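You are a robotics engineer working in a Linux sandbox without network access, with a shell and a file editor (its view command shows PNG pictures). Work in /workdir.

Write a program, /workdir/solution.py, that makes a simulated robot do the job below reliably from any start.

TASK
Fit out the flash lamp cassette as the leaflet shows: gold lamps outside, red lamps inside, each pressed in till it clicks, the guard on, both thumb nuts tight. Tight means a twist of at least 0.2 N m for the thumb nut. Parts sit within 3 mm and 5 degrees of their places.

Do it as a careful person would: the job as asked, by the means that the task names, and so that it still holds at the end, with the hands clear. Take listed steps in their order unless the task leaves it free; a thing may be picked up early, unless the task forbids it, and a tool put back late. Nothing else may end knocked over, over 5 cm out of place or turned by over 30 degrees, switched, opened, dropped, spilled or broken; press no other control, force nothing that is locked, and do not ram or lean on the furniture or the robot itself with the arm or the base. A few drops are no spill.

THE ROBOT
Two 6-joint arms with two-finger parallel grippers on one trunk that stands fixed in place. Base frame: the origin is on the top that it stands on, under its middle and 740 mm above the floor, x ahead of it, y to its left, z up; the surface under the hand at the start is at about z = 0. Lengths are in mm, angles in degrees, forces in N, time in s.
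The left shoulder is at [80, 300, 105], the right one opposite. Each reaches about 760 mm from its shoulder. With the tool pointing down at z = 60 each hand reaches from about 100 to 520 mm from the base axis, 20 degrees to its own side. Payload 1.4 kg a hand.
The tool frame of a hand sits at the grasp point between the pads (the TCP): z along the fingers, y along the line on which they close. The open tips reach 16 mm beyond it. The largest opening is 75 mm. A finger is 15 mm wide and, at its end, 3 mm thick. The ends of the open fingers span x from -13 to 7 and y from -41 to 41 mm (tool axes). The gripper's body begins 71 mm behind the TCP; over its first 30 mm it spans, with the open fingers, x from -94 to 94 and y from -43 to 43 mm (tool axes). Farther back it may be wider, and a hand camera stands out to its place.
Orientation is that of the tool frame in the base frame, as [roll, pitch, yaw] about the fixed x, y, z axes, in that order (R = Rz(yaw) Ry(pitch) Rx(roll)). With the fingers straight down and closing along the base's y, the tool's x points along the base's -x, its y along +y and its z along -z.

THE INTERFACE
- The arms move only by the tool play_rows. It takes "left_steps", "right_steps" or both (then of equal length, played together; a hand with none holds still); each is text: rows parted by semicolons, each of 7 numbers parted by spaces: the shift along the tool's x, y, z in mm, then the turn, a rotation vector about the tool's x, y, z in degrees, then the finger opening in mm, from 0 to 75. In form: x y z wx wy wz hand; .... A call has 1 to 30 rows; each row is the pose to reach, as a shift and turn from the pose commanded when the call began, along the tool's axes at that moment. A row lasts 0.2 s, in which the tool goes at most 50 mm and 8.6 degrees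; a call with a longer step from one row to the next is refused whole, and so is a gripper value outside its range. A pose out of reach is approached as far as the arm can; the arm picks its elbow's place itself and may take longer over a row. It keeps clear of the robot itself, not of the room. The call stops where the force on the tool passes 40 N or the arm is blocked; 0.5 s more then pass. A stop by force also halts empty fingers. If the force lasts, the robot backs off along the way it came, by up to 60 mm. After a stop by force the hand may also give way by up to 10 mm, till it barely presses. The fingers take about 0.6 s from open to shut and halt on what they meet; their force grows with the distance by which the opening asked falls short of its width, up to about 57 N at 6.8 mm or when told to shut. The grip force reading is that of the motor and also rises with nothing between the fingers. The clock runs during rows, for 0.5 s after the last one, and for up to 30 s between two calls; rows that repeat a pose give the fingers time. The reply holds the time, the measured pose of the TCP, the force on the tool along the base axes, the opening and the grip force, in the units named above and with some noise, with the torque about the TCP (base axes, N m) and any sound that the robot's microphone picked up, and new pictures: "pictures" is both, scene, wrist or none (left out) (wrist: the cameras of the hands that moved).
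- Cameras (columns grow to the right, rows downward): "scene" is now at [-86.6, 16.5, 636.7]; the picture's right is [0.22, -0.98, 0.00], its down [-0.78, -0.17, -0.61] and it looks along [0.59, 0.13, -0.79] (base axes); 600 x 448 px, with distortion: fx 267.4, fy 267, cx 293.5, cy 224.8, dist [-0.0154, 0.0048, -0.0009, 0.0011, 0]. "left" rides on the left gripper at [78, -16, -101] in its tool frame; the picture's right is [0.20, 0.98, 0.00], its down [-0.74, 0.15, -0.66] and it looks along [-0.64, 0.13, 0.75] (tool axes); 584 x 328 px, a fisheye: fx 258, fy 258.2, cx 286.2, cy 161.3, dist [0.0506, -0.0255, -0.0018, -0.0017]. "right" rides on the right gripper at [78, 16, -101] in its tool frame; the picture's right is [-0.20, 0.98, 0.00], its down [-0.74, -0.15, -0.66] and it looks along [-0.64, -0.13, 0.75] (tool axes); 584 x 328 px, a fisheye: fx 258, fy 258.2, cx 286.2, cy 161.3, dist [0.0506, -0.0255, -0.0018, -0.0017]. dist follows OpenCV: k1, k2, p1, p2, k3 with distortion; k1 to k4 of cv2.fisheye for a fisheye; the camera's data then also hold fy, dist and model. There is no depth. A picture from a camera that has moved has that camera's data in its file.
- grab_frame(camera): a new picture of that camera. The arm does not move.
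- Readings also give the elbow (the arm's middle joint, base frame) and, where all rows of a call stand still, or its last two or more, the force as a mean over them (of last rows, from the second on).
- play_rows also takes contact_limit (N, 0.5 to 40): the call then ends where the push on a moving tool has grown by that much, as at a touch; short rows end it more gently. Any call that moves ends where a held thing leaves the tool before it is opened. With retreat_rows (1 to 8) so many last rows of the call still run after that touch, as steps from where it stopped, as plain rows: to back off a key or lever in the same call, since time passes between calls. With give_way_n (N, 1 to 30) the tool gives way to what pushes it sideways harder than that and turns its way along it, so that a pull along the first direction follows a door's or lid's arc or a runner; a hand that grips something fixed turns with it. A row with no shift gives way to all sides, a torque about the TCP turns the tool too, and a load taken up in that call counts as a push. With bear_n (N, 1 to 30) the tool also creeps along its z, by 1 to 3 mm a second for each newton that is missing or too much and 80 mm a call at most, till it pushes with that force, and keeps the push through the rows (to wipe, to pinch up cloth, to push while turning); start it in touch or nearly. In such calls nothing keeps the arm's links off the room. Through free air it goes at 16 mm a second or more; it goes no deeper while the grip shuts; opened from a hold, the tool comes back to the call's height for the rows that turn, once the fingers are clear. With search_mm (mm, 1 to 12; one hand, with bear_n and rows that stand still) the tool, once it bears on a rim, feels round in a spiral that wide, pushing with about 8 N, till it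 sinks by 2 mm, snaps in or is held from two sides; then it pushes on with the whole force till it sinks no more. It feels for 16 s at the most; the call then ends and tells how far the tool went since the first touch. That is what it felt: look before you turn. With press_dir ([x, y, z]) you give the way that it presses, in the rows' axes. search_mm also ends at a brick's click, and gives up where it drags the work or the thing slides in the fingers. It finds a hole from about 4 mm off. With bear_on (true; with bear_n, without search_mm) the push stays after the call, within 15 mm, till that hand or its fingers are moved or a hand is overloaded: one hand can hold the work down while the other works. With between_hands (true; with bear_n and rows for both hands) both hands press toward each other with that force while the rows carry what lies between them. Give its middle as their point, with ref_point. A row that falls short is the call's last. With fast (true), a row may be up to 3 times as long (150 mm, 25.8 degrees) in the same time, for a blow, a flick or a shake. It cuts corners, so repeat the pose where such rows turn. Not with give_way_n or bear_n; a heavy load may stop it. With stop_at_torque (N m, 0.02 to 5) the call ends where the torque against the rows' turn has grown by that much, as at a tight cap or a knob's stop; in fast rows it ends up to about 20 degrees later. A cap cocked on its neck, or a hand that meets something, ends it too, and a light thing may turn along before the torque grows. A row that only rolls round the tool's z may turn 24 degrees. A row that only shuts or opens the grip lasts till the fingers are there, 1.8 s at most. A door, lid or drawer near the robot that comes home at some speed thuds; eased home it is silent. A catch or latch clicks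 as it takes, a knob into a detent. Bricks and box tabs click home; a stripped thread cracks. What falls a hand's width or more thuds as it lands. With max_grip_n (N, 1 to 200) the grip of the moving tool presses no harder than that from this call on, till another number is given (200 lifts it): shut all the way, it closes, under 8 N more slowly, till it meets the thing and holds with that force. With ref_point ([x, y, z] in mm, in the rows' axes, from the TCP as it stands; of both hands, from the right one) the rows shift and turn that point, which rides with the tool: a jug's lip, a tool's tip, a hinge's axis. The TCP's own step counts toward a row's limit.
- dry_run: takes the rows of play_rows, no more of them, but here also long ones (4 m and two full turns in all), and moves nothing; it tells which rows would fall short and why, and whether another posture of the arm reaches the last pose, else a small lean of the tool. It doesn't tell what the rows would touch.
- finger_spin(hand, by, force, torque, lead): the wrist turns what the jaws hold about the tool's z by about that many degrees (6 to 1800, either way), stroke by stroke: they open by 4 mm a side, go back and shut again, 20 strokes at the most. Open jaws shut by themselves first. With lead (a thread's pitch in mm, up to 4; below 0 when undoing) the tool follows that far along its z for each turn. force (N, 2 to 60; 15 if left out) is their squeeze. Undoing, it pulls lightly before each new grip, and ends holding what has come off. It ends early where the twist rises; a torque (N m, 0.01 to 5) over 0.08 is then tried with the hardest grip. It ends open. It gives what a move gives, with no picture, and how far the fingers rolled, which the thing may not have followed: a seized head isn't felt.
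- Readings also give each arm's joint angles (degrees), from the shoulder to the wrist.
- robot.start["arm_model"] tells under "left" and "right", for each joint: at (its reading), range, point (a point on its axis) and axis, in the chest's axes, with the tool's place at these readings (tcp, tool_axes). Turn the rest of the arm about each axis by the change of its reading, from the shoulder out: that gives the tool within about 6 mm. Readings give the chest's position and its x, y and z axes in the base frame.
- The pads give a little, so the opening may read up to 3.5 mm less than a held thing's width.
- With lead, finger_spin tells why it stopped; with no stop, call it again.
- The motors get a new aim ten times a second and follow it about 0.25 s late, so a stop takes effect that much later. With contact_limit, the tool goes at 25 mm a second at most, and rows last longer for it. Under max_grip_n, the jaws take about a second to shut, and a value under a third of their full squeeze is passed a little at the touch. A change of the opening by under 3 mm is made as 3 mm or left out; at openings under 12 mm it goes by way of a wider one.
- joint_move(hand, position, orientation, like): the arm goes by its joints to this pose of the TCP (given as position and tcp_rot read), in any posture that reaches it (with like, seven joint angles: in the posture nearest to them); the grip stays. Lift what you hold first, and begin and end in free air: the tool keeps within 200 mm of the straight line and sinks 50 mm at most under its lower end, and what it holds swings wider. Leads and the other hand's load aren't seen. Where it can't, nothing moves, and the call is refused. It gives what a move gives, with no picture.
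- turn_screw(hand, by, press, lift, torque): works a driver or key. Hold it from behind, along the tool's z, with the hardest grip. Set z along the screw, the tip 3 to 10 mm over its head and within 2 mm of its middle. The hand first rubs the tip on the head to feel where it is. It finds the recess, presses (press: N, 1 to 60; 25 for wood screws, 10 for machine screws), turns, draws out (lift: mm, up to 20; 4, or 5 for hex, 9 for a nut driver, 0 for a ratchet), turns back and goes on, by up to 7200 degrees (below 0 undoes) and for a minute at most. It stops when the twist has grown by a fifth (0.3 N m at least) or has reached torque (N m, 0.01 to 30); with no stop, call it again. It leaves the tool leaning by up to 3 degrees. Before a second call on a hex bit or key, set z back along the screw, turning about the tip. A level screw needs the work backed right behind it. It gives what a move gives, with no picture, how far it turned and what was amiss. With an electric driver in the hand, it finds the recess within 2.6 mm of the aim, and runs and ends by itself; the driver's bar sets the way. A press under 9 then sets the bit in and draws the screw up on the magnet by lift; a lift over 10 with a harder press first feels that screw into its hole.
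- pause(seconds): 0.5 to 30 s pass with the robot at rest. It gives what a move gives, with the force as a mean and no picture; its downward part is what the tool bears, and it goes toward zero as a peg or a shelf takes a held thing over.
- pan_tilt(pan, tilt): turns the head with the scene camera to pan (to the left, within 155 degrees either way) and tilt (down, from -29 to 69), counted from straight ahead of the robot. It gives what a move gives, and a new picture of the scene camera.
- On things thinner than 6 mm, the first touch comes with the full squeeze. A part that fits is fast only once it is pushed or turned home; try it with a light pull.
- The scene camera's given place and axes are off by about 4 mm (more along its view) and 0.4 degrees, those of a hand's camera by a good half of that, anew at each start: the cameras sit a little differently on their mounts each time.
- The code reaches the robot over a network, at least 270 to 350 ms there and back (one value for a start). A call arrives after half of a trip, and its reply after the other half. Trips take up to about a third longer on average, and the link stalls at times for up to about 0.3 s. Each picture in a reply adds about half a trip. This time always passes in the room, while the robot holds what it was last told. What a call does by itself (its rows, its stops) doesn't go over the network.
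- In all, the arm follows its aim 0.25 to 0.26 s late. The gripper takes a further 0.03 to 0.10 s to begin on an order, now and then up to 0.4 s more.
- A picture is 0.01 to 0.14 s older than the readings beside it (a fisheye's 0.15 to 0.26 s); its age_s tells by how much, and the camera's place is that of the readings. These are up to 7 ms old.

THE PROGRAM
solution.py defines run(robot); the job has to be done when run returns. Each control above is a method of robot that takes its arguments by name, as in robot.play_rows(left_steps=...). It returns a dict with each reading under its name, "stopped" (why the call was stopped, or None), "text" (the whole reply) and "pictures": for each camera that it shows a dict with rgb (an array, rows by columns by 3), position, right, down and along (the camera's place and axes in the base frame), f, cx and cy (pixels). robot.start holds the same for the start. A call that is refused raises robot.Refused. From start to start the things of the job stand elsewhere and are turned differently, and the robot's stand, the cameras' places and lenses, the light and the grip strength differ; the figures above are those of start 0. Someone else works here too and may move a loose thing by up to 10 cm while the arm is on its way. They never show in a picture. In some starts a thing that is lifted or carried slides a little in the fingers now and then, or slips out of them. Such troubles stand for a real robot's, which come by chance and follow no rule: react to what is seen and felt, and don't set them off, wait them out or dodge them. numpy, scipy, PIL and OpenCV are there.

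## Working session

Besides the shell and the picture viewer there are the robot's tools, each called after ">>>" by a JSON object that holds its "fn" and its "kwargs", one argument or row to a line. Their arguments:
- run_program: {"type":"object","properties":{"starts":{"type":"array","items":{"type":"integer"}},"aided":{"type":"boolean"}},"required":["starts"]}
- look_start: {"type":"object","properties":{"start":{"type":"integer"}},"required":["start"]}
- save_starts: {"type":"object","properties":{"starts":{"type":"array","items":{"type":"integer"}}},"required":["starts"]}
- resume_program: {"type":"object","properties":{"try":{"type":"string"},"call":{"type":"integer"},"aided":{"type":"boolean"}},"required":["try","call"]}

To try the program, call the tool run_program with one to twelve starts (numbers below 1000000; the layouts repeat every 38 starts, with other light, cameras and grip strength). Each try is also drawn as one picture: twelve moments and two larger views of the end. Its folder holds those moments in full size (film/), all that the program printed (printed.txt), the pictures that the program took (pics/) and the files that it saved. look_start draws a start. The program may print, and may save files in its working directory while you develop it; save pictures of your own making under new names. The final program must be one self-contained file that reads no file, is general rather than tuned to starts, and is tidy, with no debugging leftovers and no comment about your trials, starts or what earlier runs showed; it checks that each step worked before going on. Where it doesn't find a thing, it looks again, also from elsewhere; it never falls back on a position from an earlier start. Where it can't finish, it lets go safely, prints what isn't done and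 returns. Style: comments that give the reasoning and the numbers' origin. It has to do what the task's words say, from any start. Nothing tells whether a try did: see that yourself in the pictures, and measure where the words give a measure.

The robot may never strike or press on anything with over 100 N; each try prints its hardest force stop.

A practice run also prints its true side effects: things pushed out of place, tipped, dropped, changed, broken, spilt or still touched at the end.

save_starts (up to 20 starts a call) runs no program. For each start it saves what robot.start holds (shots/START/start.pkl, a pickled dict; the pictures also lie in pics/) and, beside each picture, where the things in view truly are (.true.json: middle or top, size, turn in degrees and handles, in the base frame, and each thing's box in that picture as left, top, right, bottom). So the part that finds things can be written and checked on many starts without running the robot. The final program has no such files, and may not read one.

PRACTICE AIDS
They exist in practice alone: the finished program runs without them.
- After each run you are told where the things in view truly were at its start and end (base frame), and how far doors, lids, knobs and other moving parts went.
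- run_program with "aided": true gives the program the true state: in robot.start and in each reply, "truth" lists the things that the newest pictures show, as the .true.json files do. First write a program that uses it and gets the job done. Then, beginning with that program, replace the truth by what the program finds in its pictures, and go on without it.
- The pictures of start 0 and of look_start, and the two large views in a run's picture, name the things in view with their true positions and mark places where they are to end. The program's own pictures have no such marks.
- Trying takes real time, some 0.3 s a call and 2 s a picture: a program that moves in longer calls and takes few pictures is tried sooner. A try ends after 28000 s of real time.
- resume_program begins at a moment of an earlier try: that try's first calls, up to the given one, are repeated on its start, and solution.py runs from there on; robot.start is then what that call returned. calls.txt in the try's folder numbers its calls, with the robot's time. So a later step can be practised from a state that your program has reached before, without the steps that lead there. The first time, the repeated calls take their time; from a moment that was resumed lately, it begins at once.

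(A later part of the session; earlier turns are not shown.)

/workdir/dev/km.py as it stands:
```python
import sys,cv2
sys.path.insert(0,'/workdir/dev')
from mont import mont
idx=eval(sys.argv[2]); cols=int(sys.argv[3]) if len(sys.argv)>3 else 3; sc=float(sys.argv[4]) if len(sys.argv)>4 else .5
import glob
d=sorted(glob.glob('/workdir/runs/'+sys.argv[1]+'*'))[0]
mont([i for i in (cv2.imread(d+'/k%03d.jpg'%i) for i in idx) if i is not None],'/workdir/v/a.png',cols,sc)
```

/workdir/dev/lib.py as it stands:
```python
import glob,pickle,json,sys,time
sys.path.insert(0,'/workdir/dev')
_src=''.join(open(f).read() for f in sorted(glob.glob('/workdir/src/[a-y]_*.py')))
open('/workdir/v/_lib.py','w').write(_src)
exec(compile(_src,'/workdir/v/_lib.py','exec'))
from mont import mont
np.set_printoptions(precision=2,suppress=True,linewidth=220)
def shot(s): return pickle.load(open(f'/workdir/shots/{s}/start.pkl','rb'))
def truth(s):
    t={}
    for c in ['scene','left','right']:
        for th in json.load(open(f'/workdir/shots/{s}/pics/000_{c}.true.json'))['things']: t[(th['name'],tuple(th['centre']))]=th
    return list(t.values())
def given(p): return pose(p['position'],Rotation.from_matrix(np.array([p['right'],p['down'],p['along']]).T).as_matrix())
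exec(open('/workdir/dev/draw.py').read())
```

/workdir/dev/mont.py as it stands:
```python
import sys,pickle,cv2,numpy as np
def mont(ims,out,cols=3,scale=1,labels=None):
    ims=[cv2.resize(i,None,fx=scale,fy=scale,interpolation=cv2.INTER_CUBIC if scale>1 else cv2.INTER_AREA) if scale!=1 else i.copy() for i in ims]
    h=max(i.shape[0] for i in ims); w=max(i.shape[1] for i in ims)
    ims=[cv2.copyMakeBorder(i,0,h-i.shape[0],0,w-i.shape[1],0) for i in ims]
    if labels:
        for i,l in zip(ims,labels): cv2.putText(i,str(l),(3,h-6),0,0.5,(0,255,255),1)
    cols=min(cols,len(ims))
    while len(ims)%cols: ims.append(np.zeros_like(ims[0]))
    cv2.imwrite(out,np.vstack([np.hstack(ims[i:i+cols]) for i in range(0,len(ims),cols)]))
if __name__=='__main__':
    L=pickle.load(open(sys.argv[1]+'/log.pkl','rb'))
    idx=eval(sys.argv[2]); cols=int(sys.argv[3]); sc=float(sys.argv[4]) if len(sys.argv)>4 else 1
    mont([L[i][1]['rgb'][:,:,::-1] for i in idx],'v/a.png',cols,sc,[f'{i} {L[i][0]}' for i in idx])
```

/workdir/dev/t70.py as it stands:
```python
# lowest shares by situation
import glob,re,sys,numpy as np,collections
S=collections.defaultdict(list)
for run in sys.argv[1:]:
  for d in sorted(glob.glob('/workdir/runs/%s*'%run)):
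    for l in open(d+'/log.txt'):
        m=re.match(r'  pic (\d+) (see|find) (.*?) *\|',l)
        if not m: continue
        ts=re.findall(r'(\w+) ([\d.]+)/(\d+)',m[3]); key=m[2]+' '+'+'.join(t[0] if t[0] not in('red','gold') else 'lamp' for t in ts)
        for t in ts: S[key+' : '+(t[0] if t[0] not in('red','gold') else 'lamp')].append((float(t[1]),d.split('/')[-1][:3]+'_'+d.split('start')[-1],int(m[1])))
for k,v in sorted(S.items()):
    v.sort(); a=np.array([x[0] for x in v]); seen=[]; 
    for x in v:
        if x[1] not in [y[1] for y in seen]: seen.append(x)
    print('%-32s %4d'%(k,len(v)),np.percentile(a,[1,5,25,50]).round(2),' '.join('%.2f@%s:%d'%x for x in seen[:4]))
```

```bash
cd /workdir && cat src/e_filter.py src/f_arm.py src/g_motion.py
```

```text
# ---------------------------------------------------------------- the filter

class Filter:
    """Mean and covariance of all that is estimated, in blocks of numbers."""

    def __init__(self):
        self.x, self.cov = np.zeros(0), np.zeros((0, 0))

    def add(self, spread, mean=0.0):
        block = slice(len(self.x), len(self.x) + len(spread))
        self.x = np.append(self.x, np.broadcast_to(mean, len(spread)))
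        self.cov = np.pad(self.cov, (0, len(spread)))
        self.loosen(block, spread)
        return block

    def loosen(self, block, spread, keep=1.0):
        """Keep a share of what is known of a block, and add new doubt."""
        self.x[block] *= keep
        self.cov[block] *= keep
        self.cov[:, block] *= keep
        self.cov[block, block] += np.diag(np.square(spread))

    def guesses(self, count):
        """The mean, and some other likely states."""
        values, vectors = np.linalg.eigh(self.cov)
        draws = np.random.default_rng(0).normal(size=(count, len(self.x)))
        return [self.x, *(self.x + draws @ (vectors * np.sqrt(np.abs(values))) @ vectors.T)]

    @staticmethod
    def linearise(function, x):
        """A pose that depends on the state, and how a change of the state nudges it."""
        poses = function(x + 0.01 * np.eye(len(x) + 1, len(x), -1))
        return poses[0], gap(poses[0], poses[1:]).T / 0.01

    def solve(self, x, rows, misses):
        """One Gauss-Newton step from x: the state that best fits the prior and
        misses + rows @ change = 0 (unit noise), and its covariance."""
        information = rows.T @ rows
        cov = self.cov @ np.linalg.inv(np.eye(len(x)) + information @ self.cov)
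        return self.x + cov @ (information @ (x - self.x) - rows.T @ misses), (cov + cov.T) / 2

    def learn(self, function, noise):
        """Take in that a function of the state has been found to be zero."""
        values = function(self.x + 0.01 * np.eye(len(self.x) + 1, len(self.x), -1)) / noise
        self.x, self.cov = self.solve(self.x, (values[None, 1:] - values[0]) / 0.01, values[:1])


class Thing:
    """A part and its estimated pose, on the table or riding on a holder (an arm or another part)."""

    def __init__(self, estimate, kind, shape=None):
        self.estimate, self.kind, self.shape = estimate, kind, shape or SHAPES[kind]
        self.block = estimate.add(np.zeros(6))
        self.frame = self.holder = self.pivot = None

    def put(self, frame, spread, holder=None, pivot=(0, 0, 0)):
        """Set its pose, in the holder's frame if it has one, and the doubt about that pose:
        shifts along its own axes and turns about the pivot."""
        self.frame, self.holder, self.pivot = frame, holder, np.array(pivot)
        self.estimate.loosen(self.block, spread, keep=0)

    def doubt(self, spread):
        self.estimate.loosen(self.block, spread)

    def local(self, x=None):
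        change = nudge((self.estimate.x if x is None else x)[..., self.block])
        return self.frame @ pose(self.pivot) @ change @ pose(-self.pivot)

    def at(self, x=None):
        return self.holder.at(x) @ self.local(x) if self.holder else self.local(x)


def visible_outline(view, thing, others, x):
    """The points of a thing's outline that the picture should show as colour edges:
    the points, their pixels, the outward directions there and the colour classes."""
    camera = view.camera(x)
    frame = inverse(camera) @ thing.at(x)
    eye = inverse(frame)[:3, 3]
    pixel = 1 / view.focal[0]
    points, outward, piece = thing.shape.outline(eye, 3 * pixel)
    outward = outward * (length(points - eye) * pixel)[:, None]     # now about a pixel long
    colours = thing.shape.colours[piece]
    probes = np.concatenate([points - 1.5 * outward, points + 2.5 * outward])
    depth, colour = thing.shape.hit(eye, probes)
    for other in others:
        into = inverse(other.at(x)) @ thing.at(x)
        other_depth, other_colour = other.shape.hit(carry(into, eye[None])[0], carry(into, probes))
        colour, depth = np.where(other_depth < depth, other_colour, colour), np.minimum(other_depth, depth)
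    (inner, outer), outer_depth = np.split(colour, 2), depth[len(points):]
    seen = (inner == colours) & (outer_depth > 0.98) & ((outer != colours) | np.isinf(outer_depth))
    spots = view.pixels(carry(frame, points))
    across = unit(view.pixels(carry(frame, points + outward)) - spots)
    # Seen at a slant, the outward direction is no longer square to the edge; make it so.
    along = unit(view.pixels(carry(frame, points + np.cross(unit(points - eye), outward))) - spots)
    across = unit(across - along * (across * along).sum(1, keepdims=True))
    if thing.kind != "finger":
        seen &= np.minimum(*(view.sample(view.usable, spots + 3 * side * across) for side in ENDS)) > 0.9
    return points[seen], spots[seen], across[seen], colours[seen]


def edge_rows(view, thing, points, across, x):
    """Where outline points fall in the picture at state x, and how a change of the state
    moves them across their edges."""
    frame, by_state = Filter.linearise(lambda s: inverse(view.camera(s)) @ thing.at(s), x)
    spots = view.pixels(carry(frame @ nudge(0.01 * np.eye(7, 6, -1)), points))
    return spots[0], ((spots[1:] - spots[0]) * across).sum(2).T / 0.01 @ by_state


# A state that fits a picture, the share of each thing's outline that then lies on an edge,
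# and how many more of its outline's points do so than do not.
Fit = namedtuple("Fit", "x cov shares votes")


def fit_outlines(estimate, view, things, scenery, hint=None):
    """Fit the things' outlines to a picture's edges; `scenery` may hide them. A `hint` is the first
    thing's pose in the camera's axes as a search found it; the fit then starts from there."""
    x = estimate.x.copy()
    for _ in range(0 if hint is None else 3):
        frame, by_state = estimate.linearise(lambda s: inverse(view.camera(s)) @ things[0].at(s), x)
        doubt = np.array([2, 2, 8, 3, 3, 2])    # a search tells x, y and yaw better than the rest
        x = estimate.solve(x, by_state / doubt[:, None], gap(hint, frame) / doubt)[0]
    shares, votes, cov = {}, {}, estimate.cov
    solids = [thing for thing in dict.fromkeys(things + scenery) if thing.kind != "finger"]
    for most in (10, 6, 3, 2) if hint is None else (14, 10, 10, 6, 3, 2):
        pairs = []
        for thing in things:
            others = [other for other in solids if other is not thing]
            points, spots, across, colours = visible_outline(view, thing, others, x)
            rows = edge_rows(view, thing, points, across, x)[1]
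            doubt = np.sqrt(np.maximum((rows @ estimate.cov * rows).sum(1), 0))
            distance, found = view.edges(spots, across, colours, np.minimum(2 + 2.5 * doubt, most))
            on_edge = (found & (np.abs(distance) < 1.2)).sum()
            shares[thing], votes[thing] = on_edge / max(len(found), 12), 2 * on_edge - len(found)
            targets = spots + across * distance[:, None]
            pairs.append((thing, *(values[found] for values in (points, across, targets, colours))))
            thing.seen = (spots, across, colours, distance, found, points, shares[thing])  # DEV
        for _ in range(2):
            tables = []
            for thing, points, across, targets, colours in pairs:
                spots, rows = edge_rows(view, thing, points, across, x)
                misses = ((spots - targets) * across).sum(1)
                # Neighbouring points err alike: a thing's points count as 30 good to 0.5 pixels.
                # Far ones count less, as they may belong to some other edge.
                weight = 1 / (0.5 * np.sqrt(max(len(points) / 30, 1) * (1 + (3 * misses / most) ** 2)))
                table = np.column_stack([rows, misses]) * weight[:, None]
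                # Blur and gloss swell or shrink all edges of one colour by some 0.4 pixels: discount that.
                for alike in (weight * (colours == colour) for colour in set(colours)):
                    common = (1 - 1 / np.sqrt(1 + 0.4 ** 2 * alike @ alike)) / (alike @ alike)
                    table -= common * np.outer(alike, alike @ table)
                tables.append(table)
            table = np.concatenate(tables)
            x, cov = estimate.solve(x, table[:, :-1], table[:, -1])
    return Fit(x, cov, shares, votes)


# ---------------------------------------------------------------- an arm

# The hand cameras' usual places in the tool's axes: shift and rotation vector.
MOUNTS = {"left": (78.27, -16.11, -100.57, -34.34, -27.97, 74.70),
          "right": (78.04, 16.29, -100.92, -29.51, -36.26, 96.82)}
SLACK = np.array([0.6, 0.6, 0.6, 0.15, 0.15, 0.15])     # what the error model leaves unexplained


class ArmErrors:
    """Where an arm's tool and camera truly are, given its readings."""

    def __init__(self, start, side, estimate):
        self.side, self.estimate, self.linkage = side, estimate, Linkage(start, side)
        self.offsets = estimate.add([3, 3, 3, 4, 3, 3])
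        self.sag = estimate.add([0, 0.04, 0.05, 0.3, 0.3, 0], [0, 0.05, 0.05, 0.45, 0.45, 0])   # degrees per N m
        self.lash = estimate.add([0.06], -0.1)      # the base joint's link trails its motor
        self.stand = estimate.add([8, 4, 3, 0.6, 0.8, 0])
        self.mount = estimate.add([2, 2, 2, 0.25, 0.25, 0.25])
        self.slack = estimate.add(SLACK)
        self.fingers = [Thing(estimate, "finger", FINGERS[end]) for end in ENDS]
        self.angles, self.table = None, TABLE_RGB

    def note(self, reply, command=None):
        """Take a reply's readings. The command tells which way the base joint is being drawn."""
        self.read = pose(reply[self.side + "_position"],
                         Rotation.from_euler("xyz", reply[self.side + "_tcp_rot"], degrees=True).as_matrix())
        self.width = reply[self.side + "_gripper_width"]
        angles = self.linkage.solve(self.read)
        lag = 0 if command is None else self.linkage.solve(command)[0] - angles[0]
        self.pull = np.clip(np.nan_to_num(lag) / 0.15, -1, 1)
        if self.angles is not None:
            keep = np.exp(-length(angles - self.angles) / 60)
            self.estimate.loosen(self.slack, SLACK * np.sqrt(1 - keep ** 2), keep)
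        self.angles, self.torques = angles, self.linkage.weight_torques(angles)
        for end, finger in zip(ENDS, self.fingers):
            finger.put(pose(Y * end * self.width / 2), np.zeros(6), self)

    def _stand(self, x):
        return pose(self.linkage.foot) @ nudge(x[..., self.stand]) @ pose(-self.linkage.foot)

    def _joint_errors(self, x, torques):
        return x[..., self.offsets] + x[..., self.sag] * torques + x[..., self.lash] * self.pull * np.eye(6)[0]

    def at(self, x=None, angles=None):
        """The tool's true pose now, or roughly what it would be at other joint readings."""
        x = self.estimate.x if x is None else x
        angles = self.angles if angles is None else angles
        tool = self.linkage.forward(angles + self._joint_errors(x, self.torques))
        return self._stand(x) @ tool @ nudge(x[..., self.slack])

    def foot(self):
        """Where the arm's column truly stands."""
        return self.linkage.foot + self.estimate.x[self.stand][:3]

    def tips_height(self, x=None):
        return carry(self.at(x), finger_tips(self.width))[..., 2].min(-1)

    def camera(self, x):
        return self.at(x) @ nudge(MOUNTS[self.side]) @ nudge(x[..., self.mount])

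    def view(self, picture):
        x = self.estimate.x
        into_camera = inverse(self.camera(x))
        view = View(picture, self.camera, x, [(f.shape, into_camera @ f.at()) for f in self.fingers], self.table)
        self.table = view.table
        self.estimate.loosen(self.slack, SLACK / 4)
        return view


class Arm(ArmErrors):
    """Moves one arm to true poses."""

    ROW_MM, ROW_DEGREES, MOST_ROWS = 45.0, 8.0, 30      # a little inside play_rows' limits
    STIFFNESS = np.array([1.4, 1.4, 1.4, 0.17, 0.17, 0.17])     # N m per degree, from force and joint readings

    def __init__(self, robot, side, estimate):
        super().__init__(robot.start, side, estimate)
        self.robot, self.opening = robot, 75.0
        self.note(robot.start)
        self.command, self.reply = self.read, robot.start
        self.load, self.plan, self.clicks = None, None, 0
        # The hand's corners in the tool's axes: those of the gripper's body and of the camera's case.
        self.body = np.concatenate([grid((-94, -45, 5), (-43, 43), [-71]),
                                    carry(nudge(MOUNTS[side]), grid((-21, 21), (-21, 21), (-23, 0)))])
        # Joint angles from which the base can turn freely, high over all that lies on the table.
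        self.cruise = self.linkage.solve(hand_pose(self.linkage.foot + (300, 0, 135), 0, 10))

    def angles_for(self, tool):
        """The joint readings at which the tool truly is at this pose."""
        x = self.estimate.x
        angles = self.linkage.solve(inverse(self._stand(x)) @ tool)
        if np.isnan(angles).any():
            raise Trouble(f"a pose is out of the {self.side} arm's reach")
        angles -= x[self.offsets] + x[self.sag] * self.linkage.weight_torques(angles)
        keep = np.exp(-length(angles - self.angles) / 60)
        finer = self.linkage.solve(self.linkage.forward(angles) @ inverse(nudge(keep * x[self.slack])))
        return np.where(np.isnan(finer).any(), angles, finer)

    def aim(self, tool):
        """The read pose to command for a true pose."""
        return self.linkage.forward(self.angles_for(tool))

    def postures(self, tools):
        """The true and, roughly, the read joint angles at these poses. Both count where room is
        short: the controller's limits go by the readings, while stops and bodies do not."""
        x = self.estimate.x
        angles = self.linkage.solve(inverse(self._stand(x)) @ tools)
        return np.array([angles, angles - x[self.offsets]])

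    def room(self, tools):
        return self.linkage.room(self.postures(tools)).min(0)

    def own_room(self, tools, opening):
        true, read = self.linkage.own_room(self.postures(tools), opening)
        return np.minimum(true + 10, read)      # the controller keeps at least that much to spare

    def _rows(self, poses):
        rows = gap(self.command, np.array(poses))
        for before, turned in zip(rows[:, 3:], rows[1:, 3:]):
            if length(turned - before) > 180:       # past half a turn, it has to go on growing
                turned -= 360 * unit(turned)
        return {self.side + "_steps": "; ".join(
            " ".join(f"{value:.2f}" for value in (*row, self.opening)) for row in rows)}

    def first_short(self, poses):
        """The number of the first read pose that the controller would not reach, or None."""
        short = re.search(r"fall short: row (\d+)", self.robot.dry_run(**self._rows(poses))["text"])
        return short and int(short[1]) - 1

    def play(self, poses, opening=None, look=False, free=True, may_stop=False, **options):
        """Play read poses as rows, and give the last reply.

        Rows count from the commanded pose, which is not reported. While the tool is `free`,
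        we take that pose to lie most of the way to the reading: then the next move also undoes
        most of this one's lag. In touch, that would only make it push harder each time."""
        self.opening = self.opening if opening is None else opening
        for first in range(0, len(poses), self.MOST_ROWS):
            part = poses[first:first + self.MOST_ROWS]
            last = first + self.MOST_ROWS >= len(poses)
            self.reply = self.robot.play_rows(
                pictures="wrist" if look and last else "none", **self._rows(part), **options)
            self.note(self.reply, part[-1])
            lag = gap(self.read, part[-1])
            short = "out of reach" in self.reply["text"] and (length(lag[:3]) > 10 or length(lag[3:]) > 4)
            mishap = self.reply["stopped"] or (free and short and "short of its goal")
            trust = 0.0 if mishap else 0.3 if last and free else 1.0
            self.command = self.read @ nudge(trust * lag)
            self.clicks += "snap" in str(self.reply.get("heard"))
            trace(self, len(part), options)  # DEV
            if mishap:
                break
        if self.load and (self.width < self.load.width - 4 or "left the tool" in (self.reply["stopped"] or "")):
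            part, self.load = self.load, None
            part.leave(fallen=True)
            raise Trouble(f"the {part.name} has slipped out of the fingers")
        if mishap and not may_stop:
            raise Trouble(f"the {self.side} arm was {mishap}")
        return self.reply

    def rows_along(self, poses, speed):
        """Rows that follow a finely given path, as fast as allowed, easing in and out."""
        steps = gap(poses[:-1], poses[1:])
        cost = np.cumsum(np.maximum(length(steps[:, :3]) / self.ROW_MM, length(steps[:, 3:]) / self.ROW_DEGREES))
        pace = np.r_[0.5, np.ones(int(cost[-1] / speed)), 0.5]
        marks = np.cumsum(pace) / pace.sum() * cost[-1]
        places = np.interp(marks, np.r_[0, cost], np.arange(len(poses)))
        before = np.minimum(places.astype(int), len(steps) - 1)
        return list(poses[before] @ nudge(steps[before] * (places - before)[:, None]))

    def arrive(self, rows, settle=False, **options):
        """Play rows and come to rest. Friction holds the joints up to half a degree short.
        To `settle`, a fading shake lets them creep to the command, to about 0.5 mm at the tool."""
        shake = 0.6 * np.linspace(1, 0.15, 8) * np.resize([1, -1], 8)
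        shaken = self.linkage.forward(self.linkage.solve(rows[-1]) + np.outer(shake, [1, 1, -1, 1, 1, 1]))
        return self.play(rows + list(shaken) * settle + [rows[-1]] * 2, **options)

    def slide(self, tool, speed=0.5, **options):
        """Go in a straight line."""
        steps = np.linspace(0, 1, 12)[:, None] * gap(self.command, self.aim(tool))
        return self.arrive(self.rows_along(self.command @ nudge(steps), speed), **options)

    def joint_path(self, postures):
        postures = [self.angles, *postures]
        return np.concatenate([np.linspace(a, b, 25) for a, b in zip(postures, postures[1:])])

    def swing(self, postures, **options):
        """Go by the joints through the postures."""
        poses = self.linkage.forward(self.joint_path(postures))
        poses[0] = self.command
        return self.arrive(self.rows_along(poses, 1.0), **options)

    def stay(self, rows=3, **options):
        return self.play([self.command] * rows, free=False, **options)

    def push(self, touch, start, end, **options):
        """Go from one downward force to another. `touch` is the command that barely touches.

        Each joint is a spring, so each is wound by its share of the force. A command that only went
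        deeper would bend the soft wrist and pry sideways; this one also unwinds to a known pose."""
        angles = self.linkage.solve(touch)
        points, axes = self.linkage.joint_lines(angles)
        levers = (np.cross(touch[:3, 3] - points, -Z) * axes).sum(1) / 1000
        forces = np.linspace(start, end, int(abs(end - start) / 4) + 2)[1:]
        rows = self.linkage.forward(angles + np.outer(forces, levers / self.STIFFNESS))
        return self.arrive(list(rows), free=False, **options)

    def twist(self):
        """The torque in N m against a clockwise turn. It is taken about the tool's z, where the
        roll joint alone bears it: the other joints' friction would swamp it."""
        return -float(np.array(self.reply[self.side + "_torque"]) @ self.read[:3, 2])

    def picture(self):
        """The hand camera's view, from the last reply if that has one."""
        pictures = self.reply.get("pictures") or {}
        if self.side not in pictures:
            pictures = self.robot.grab_frame(camera=self.side)["pictures"]
        return self.view(pictures[self.side])
```

```bash
cd /workdir && python3 dev/km.py 041_start217 "[10,11,12]" 2 1.5; sed -n 92,104p runs/041_start223/log.txt | cut -c1-200; python3 dev/t70.py 041
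```

```text
  pic 016 see red 0.90/145 | red [ 235 -263    9]/-104/0 err [-5.3 -2.5  0. ]
  [ 137.8] r 14 [ 218.8 -312.8   19.2] F [1.  0.9 6. ] w 30.4 g 0 tw -0.09    
  [ 139.5] r  3 [ 218.2 -312.3   18.6] F [-0.3 -0.5  4.4] w 10.8 g 55 tw 0.05    
  tips at -0.2
  pic 017 see red 0.78/74 | red [ 237 -263    9]/-104/0 err [-6.5 -3.5  0. ]
  [ 141.5] r  5 [ 212.3 -321.2   39.7] F [-0.   0.9 -2.2] w 10.8 g 55 tw -0.02    
  [ 143.4] r  5 [ 212.7 -322.5   94.3] F [-0.4  0.6 -2. ] w 10.8 g 55 tw 0.00    
  [ 147.1] r 14 [455.3  24.7  98.9] F [-5.7 -4.5 -2.5] w 10.8 g 55 tw 0.04    
  pic 018 see cass 0.76/123 red 0.39/69 |  red in cass [  3.7 -34.9  89. ] tilt 0 err [-0.5  0.4  0.7]
  pic 019 see red 0.28/76 | red in cass [  3.7 -34.9  89. ] tilt 0 err [-0.5  0.4  0.7]
TROUBLE the red lamp is not where it should be
  [ 150.7] r 12 [455.4  23.6 107.5] F [-0.4 -0.1 -0.9] w 10.7 g 55 tw 0.02    
  [ 152.4] r  4 [452.7  19.2 123.6] F [-6.4 -4.7 -2.5] w 10.7 g 55 tw -0.02    
find cass : cass                   24 [0.74 0.74 0.85 0.87] 0.74@041_214:2 0.74@041_224:5 0.76@041_217:2 0.78@041_220:5
find guar : guar                   12 [0.97 0.97 0.99 0.99] 0.97@041_216:53 0.97@041_220:43 0.99@041_214:57 0.99@041_215:53
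find lamp : lamp                   72 [0.84 0.92 0.96 0.98] 0.83@041_215:36 0.84@041_219:49 0.92@041_217:43 0.93@041_220:29
find nut : nut                     29 [0.86 0.93 0.98 1.  ] 0.83@041_219:107 0.93@041_214:65 0.93@041_220:71 0.96@041_224:76
see cass : cass                    49 [0.35 0.73 0.78 0.89] 0.00@041_219:47 0.72@041_214:6 0.73@041_223:7 0.73@041_224:6
see cass+guar : cass               74 [0.71 0.76 0.78 0.82] 0.69@041_219:84 0.72@041_224:50 0.75@041_217:63 0.75@041_220:48
see cass+guar : guar               74 [0.66 0.72 0.82 0.87] 0.59@041_219:106 0.68@041_224:54 0.70@041_222:62 0.74@041_214:64
see cass+guar+nut : cass          473 [0.38 0.43 0.63 0.72] 0.32@041_214:97 0.35@041_220:65 0.39@041_217:104 0.39@041_221:100
see cass+guar+nut : guar          473 [0.54 0.56 0.68 0.76] 0.37@041_224:108 0.52@041_219:80 0.55@041_217:96 0.59@041_214:92
see cass+guar+nut : nut           473 [0.7  0.8  0.92 0.96] 0.05@041_219:81 0.59@041_220:58 0.74@041_218:94 0.76@041_224:108
see cass+lamp : cass              320 [0.65 0.71 0.78 0.82] 0.60@041_216:51 0.63@041_220:35 0.65@041_224:37 0.67@041_217:50
see cass+lamp : lamp              320 [0.42 0.59 0.73 0.82] 0.39@041_214:18 0.39@041_223:18 0.40@041_217:23 0.43@041_215:11
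see fing+fing : fing               48 [0.82 0.92 0.97 1.  ] 0.76@041_223:0 0.89@041_219:0 0.92@041_216:0 0.92@041_222:0
see guar : guar                    24 [0.87 0.89 0.93 0.94] 0.87@041_224:47 0.89@041_216:54 0.92@041_215:55 0.93@041_218:47
see lamp : lamp                   141 [0.   0.52 0.93 0.96] 0.00@041_217:34 0.00@041_225:43 0.01@041_223:39 0.33@041_222:9
see nut : nut                      57 [0.36 0.84 0.96 1.  ] 0.15@041_219:83 0.85@041_222:86 0.90@041_225:86 0.93@041_214:67
```

View /workdir/v/a.png

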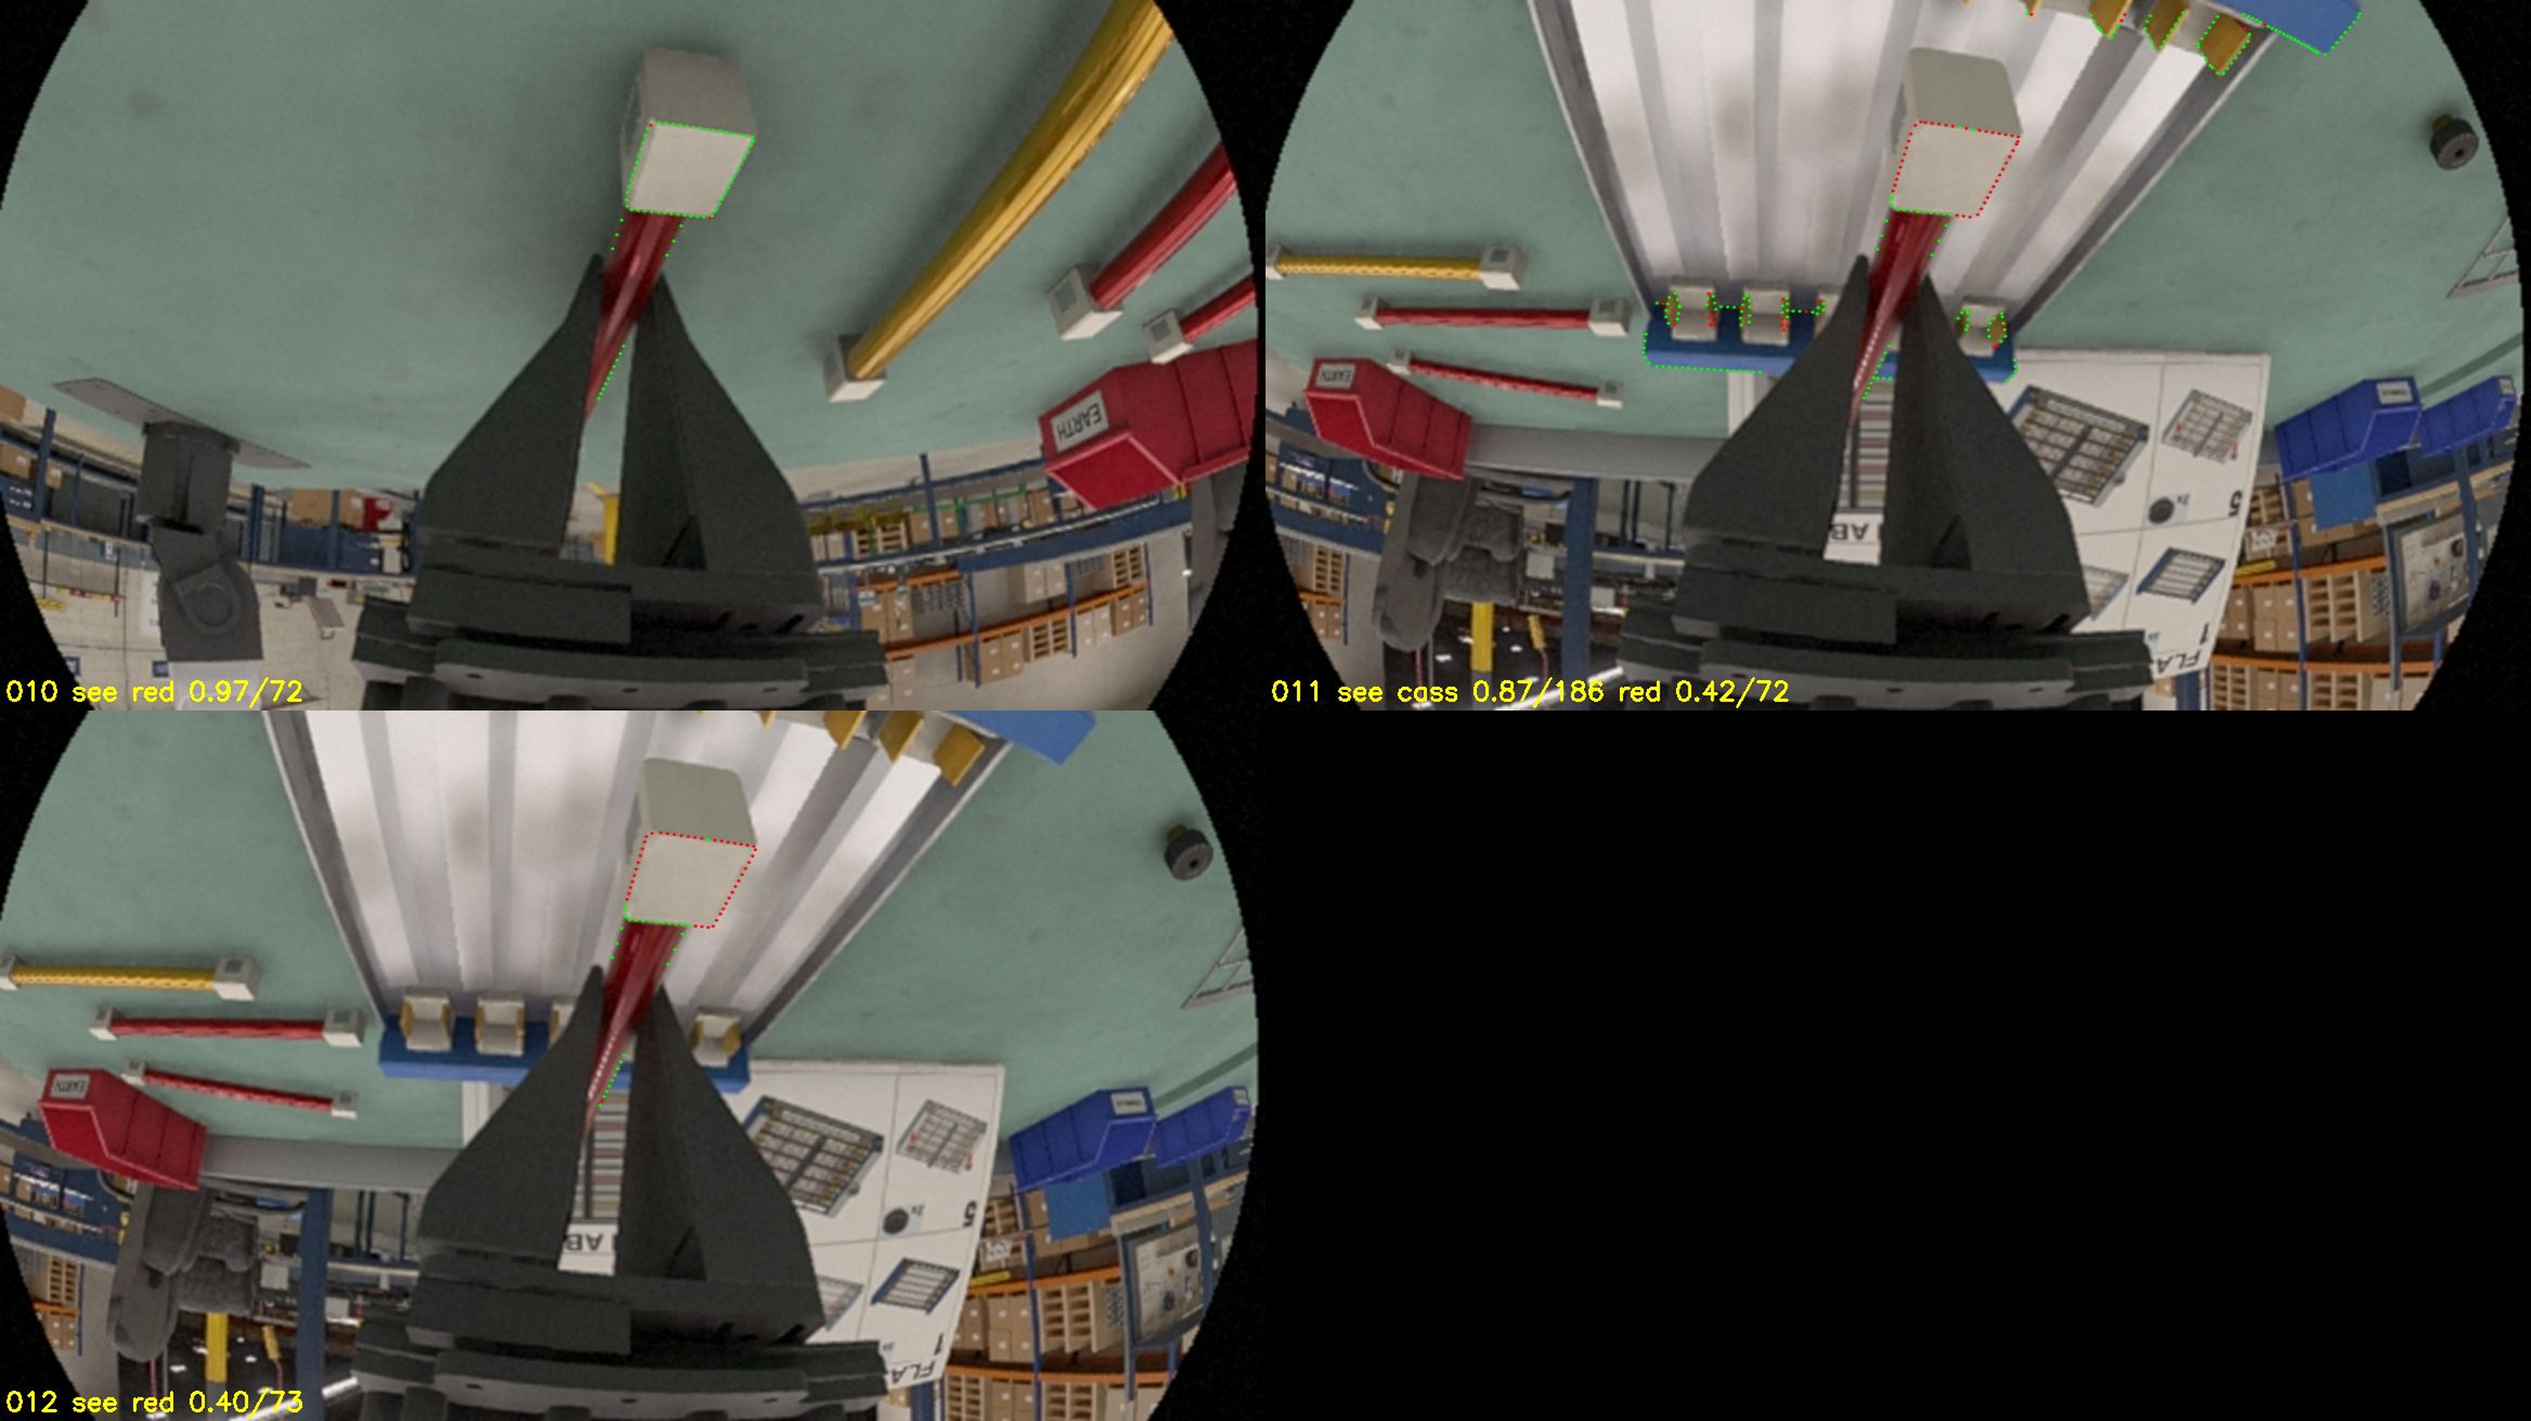

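```bash
cd /workdir && cat dev/rp.py; cat dev/devtools.py; ls dev | tr '\n' ' '
```

```text
# offline replay of a recorded try with the current sources: exec this, then job=replay('035_start17', t_end, 'x11')
import os; os.chdir('/workdir/v')
exec(open('/workdir/dev/lib.py').read()); exec(open('/workdir/dev/devtools.py').read())
class Stop(BaseException): pass
class Tape:
    class Refused(Exception): pass
    def __init__(s,d,t):
        s.f=open('/workdir/runs/%s/rec.pkl'%d,'rb'); s.start=pickle.load(s.f)[1]; s.t=t
    def __getattr__(s,n):
        def call(**k):
            r=pickle.load(s.f)
            if r[0]!=n: print('MISMATCH',n,r[0],r[1].get('time')); raise Stop
            if r[1].get('time',0)>s.t: raise Stop
            return r[1]
        return call
JOBS=[]; _ji=Job.__init__
def _keep(s,r): _ji(s,r); JOBS.append(s)
Job.__init__=_keep; Rec=lambda r:r; keep=lambda *a:None; mark=lambda *a:None
def replay(d,t,x=None):
    if x: exec(open('/workdir/dev/%s.py'%x).read(),globals())
    try: run(Tape(d,t))
    except Stop: pass
    return JOBS[-1]


import pickle, time, os
np.set_printoptions(precision=1, suppress=True, linewidth=220)
_LOG = open('log.txt', 'w', buffering=1); _N = [0]
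NAMES = {'red': 'quartz lamp', 'gold': 'quartz lamp', 'guard': 'lamp guard', 'nut': 'thumb nut', 'cassette': 'lamp cassette'}
def log(*a): print(*a, file=_LOG)
def trace(arm, n, options):
    s = arm.side; T = arm.at(); reply = arm.reply
    opts = {k: v for k, v in options.items() if not k.endswith('_steps') and k != 'press_dir'}
    log('  [%6.1f] %s %2d' % (reply['time'], s[0], n), T[:3, 3], 'F', np.array(reply.get(s + '_mean force', reply[s + '_force'])), 'w %.1f g %.0f tw %.2f' % (arm.width, reply[s + '_grasp_force'], arm.twist()), opts or '', (reply['stopped'] or '')[:90], reply.get('heard') or '', reply['text'].partition('as far as the arm can:')[2].split('\n')[0][:110])
def logplan(part, plan):
    if plan is NO_PLAN: return log('NO PLAN')
    if not part.upright or part.askew: return log('PLAN', part.kind, plan.arm.side, 'RELAY', 'cost %.1f' % plan.cost, 'TOPPLED', (plan.source @ plan.grip)[:3, 2], (plan.target @ plan.grip)[:3, 2], plan.source[:2, 3], '->', plan.target[:2, 3])
    g = np.where((part.grips == plan.grip).all((1, 2)))[0][0]
    log('PLAN', part.kind, plan.arm.side, 'home' if plan.home else 'RELAY', 'cost %.1f' % plan.cost, {k: float(getattr(part, k)[g]) for k in ('_pitch', '_roll', '_back') if hasattr(part, k)}, plan.source[:2, 3], '->', plan.target[:2, 3], plan.sweep)
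def true_things(reply, name):
    T = reply.get('truth')
    T = T['things'] if isinstance(T, dict) and 'things' in T else T
    if isinstance(T, dict): T = [t for v in T.values() for t in (v['things'] if isinstance(v, dict) else v)]
    return [t for t in (T or []) if t['name'] == name]
def keep(job, arm, view, things, tag=''):
    im = cv2.resize((255 * (view.rgb[:, :, ::-1] / 255) ** .75).astype(np.uint8), None, fx=2, fy=2, interpolation=cv2.INTER_CUBIC)
    for t in things:
        if not hasattr(t, 'seen'): continue
        spots, across, colours, distance, found, _, share = t.seen
        for s, d, f in zip(spots, distance, found):
            cv2.circle(im, tuple((((s + .5) * 2 - .5) * 16).round().astype(int)), 14, (0, 255, 0) if f and abs(d) < 1.2 else (0, 0, 255), -1, cv2.LINE_AA, 4)
    text = '%03d %s ' % (_N[0], tag) + ' '.join('%s %.2f/%d' % (t.kind[:4], t.seen[-1], len(t.seen[0])) for t in things if hasattr(t, 'seen'))
    cv2.putText(im, text, (5, im.shape[0] - 10), 0, .8, (0, 255, 255), 2)
    cv2.imwrite('k%03d.jpg' % _N[0], im, [cv2.IMWRITE_JPEG_QUALITY, 80]); _N[0] += 1
    errs = []
    C = true_things(arm.reply, 'lamp cassette') or true_things(job.robot.start, 'lamp cassette')
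    for t in things:
        L = true_things(arm.reply, NAMES.get(t.kind))
        if L:
            mid = carry(t.at(), np.array([[0, 0, {'cassette': 27, 'guard': 10, 'nut': 9}.get(t.kind, 0)]]))[0]
            u = min(L, key=lambda u: length(np.array(u['centre']) - mid)); c = np.array(u['centre'])
            if t.kind == 'cassette' or not t.holder: errs.append('%s %s/%d/%d err %s' % (t.kind[:4], c.astype(int), u['yaw'], u['tilt'], mid - c) if len(things) == 1 else '')
            else:
                ce = job.cassette.at(); ct = job.cassette.alike(flat_pose(*C[0]['centre'][:2], 0, C[0]['yaw'])); a, b = carry(inverse(ce), mid[None])[0], carry(inverse(ct), c[None])[0]
                errs.append('%s in cass %s tilt %d err %s' % (t.kind[:4], b, u['tilt'], a - b))
    log('  pic', text, '|', ' '.join(errs))
    for t in things:
        if hasattr(t, 'seen'): del t.seen
def mark(view, piece, scenery): fit_outlines(piece.estimate, view, [piece], scenery)
_OPS = open('ops.pkl', 'wb'); _DEPTH = [0]; _THINGS = []
def _enc(v):
    if isinstance(v, Thing): return ('thing', v.block.start)
    if isinstance(v, ArmErrors): return ('arm', v.side)
    if callable(v) and hasattr(v, '__self__'): return ('tips', v.__self__.side)
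    if isinstance(v, list): return [_enc(u) for u in v]
    if isinstance(v, dict) and 'time' in v: return ('reply', v['time'])
    return None if isinstance(v, (Job, Filter)) else v
def note_op(name, *a, **k): pickle.dump((name, [_enc(v) for v in a], k), _OPS); _OPS.flush()
def _wrap(cls, name):
    f = getattr(cls, name)
    def g(*a, **k):
        if not _DEPTH[0]: note_op(cls.__name__ + '.' + name, *a, **k)
        _DEPTH[0] += 1
        try: return f(*a, **k)
        finally: _DEPTH[0] -= 1
    setattr(cls, name, g)
for _c, _n in ((Job, '__init__'), (ArmErrors, 'note'), (Filter, 'loosen'), (Filter, 'learn'), (Thing, 'put'), (Thing, 'doubt'), (Job, 'see'), (Job, 'find')):
    if _n == '__init__':
        _init = Job.__init__
        def _quiet(s, r): _DEPTH[0] += 1; _init(s, r); _DEPTH[0] -= 1
        Job.__init__ = _quiet
    else: _wrap(_c, _n)
class Rec:
    """Records all replies; after resume_program it first replays those of the try named in REPLAY."""
    def __init__(s, robot):
        s.r, s.Refused, s.start, s.old = robot, robot.Refused, robot.start, []
        s.out = open('rec.pkl', 'wb')
        if robot.start['time'] > 0.5:
            f = open(REPLAY, 'rb'); s.start = pickle.load(f)[1]
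            while True:
                try: rec = pickle.load(f)
                except EOFError: break
                if rec[1].get('time', 0) > robot.start['time'] + .05: break
                s.old.append(rec)
            log('replaying', len(s.old))
        pickle.dump(('start', s.start), s.out)
    def __getattr__(s, name):
        def call(**k):
            if s.old:
                n, reply = s.old.pop(0)[:2]
                if n != name: log('REPLAY MISMATCH', n, name)
                if not s.old: log('--- live from here')
            else: reply = getattr(s.r, name)(**k)
            pickle.dump((name, dict(reply), k), s.out); s.out.flush(); return reply
        return call
arm0.py b.sh ba.py ba2.py cas0.py devtools.py draw.py e1.py e2.py e3.py e4.py edge0.py fake.py fake2.py final.sh fitdims.py kin.py kin2.py km.py lib.py mont.py ops.py replay.py rp.py sm.py sub.py t1.py t10.py t11.py t12.py t13.py t14.py t15.py t16.py t17.py t18.py t19.py t2.py t20.py t21.py t22.py t23.py t24.py t25.py t26.py t27.py t28.py t29.py t3.py t30.py t31.py t32.py t33.py t34.py t35.py t36.py t37.py t38.py t4.py t40.py t41.py t42.py t43.py t44.py t45.py t46.py t47.py t48.py t49.py t5.py t50.py t51.py t52.py t53.py t54.py t55.py t56.py t57.py t58.py t59.py t6.py t60.py t61.py t62.py t63.py t64.py t65.py t66.py t67.py t68.py t69.py t7.py t70.py t71.py t72.py t73.py t74.py t8.py t80.py t81.py t82.py t9.py vis0.py x1.py x10.py x11.py x12.py x2.py x3.py x4.py x5.py x6.py x7.py x8.py x9.py x_common.py xb.sh # Notes (dev only)
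```

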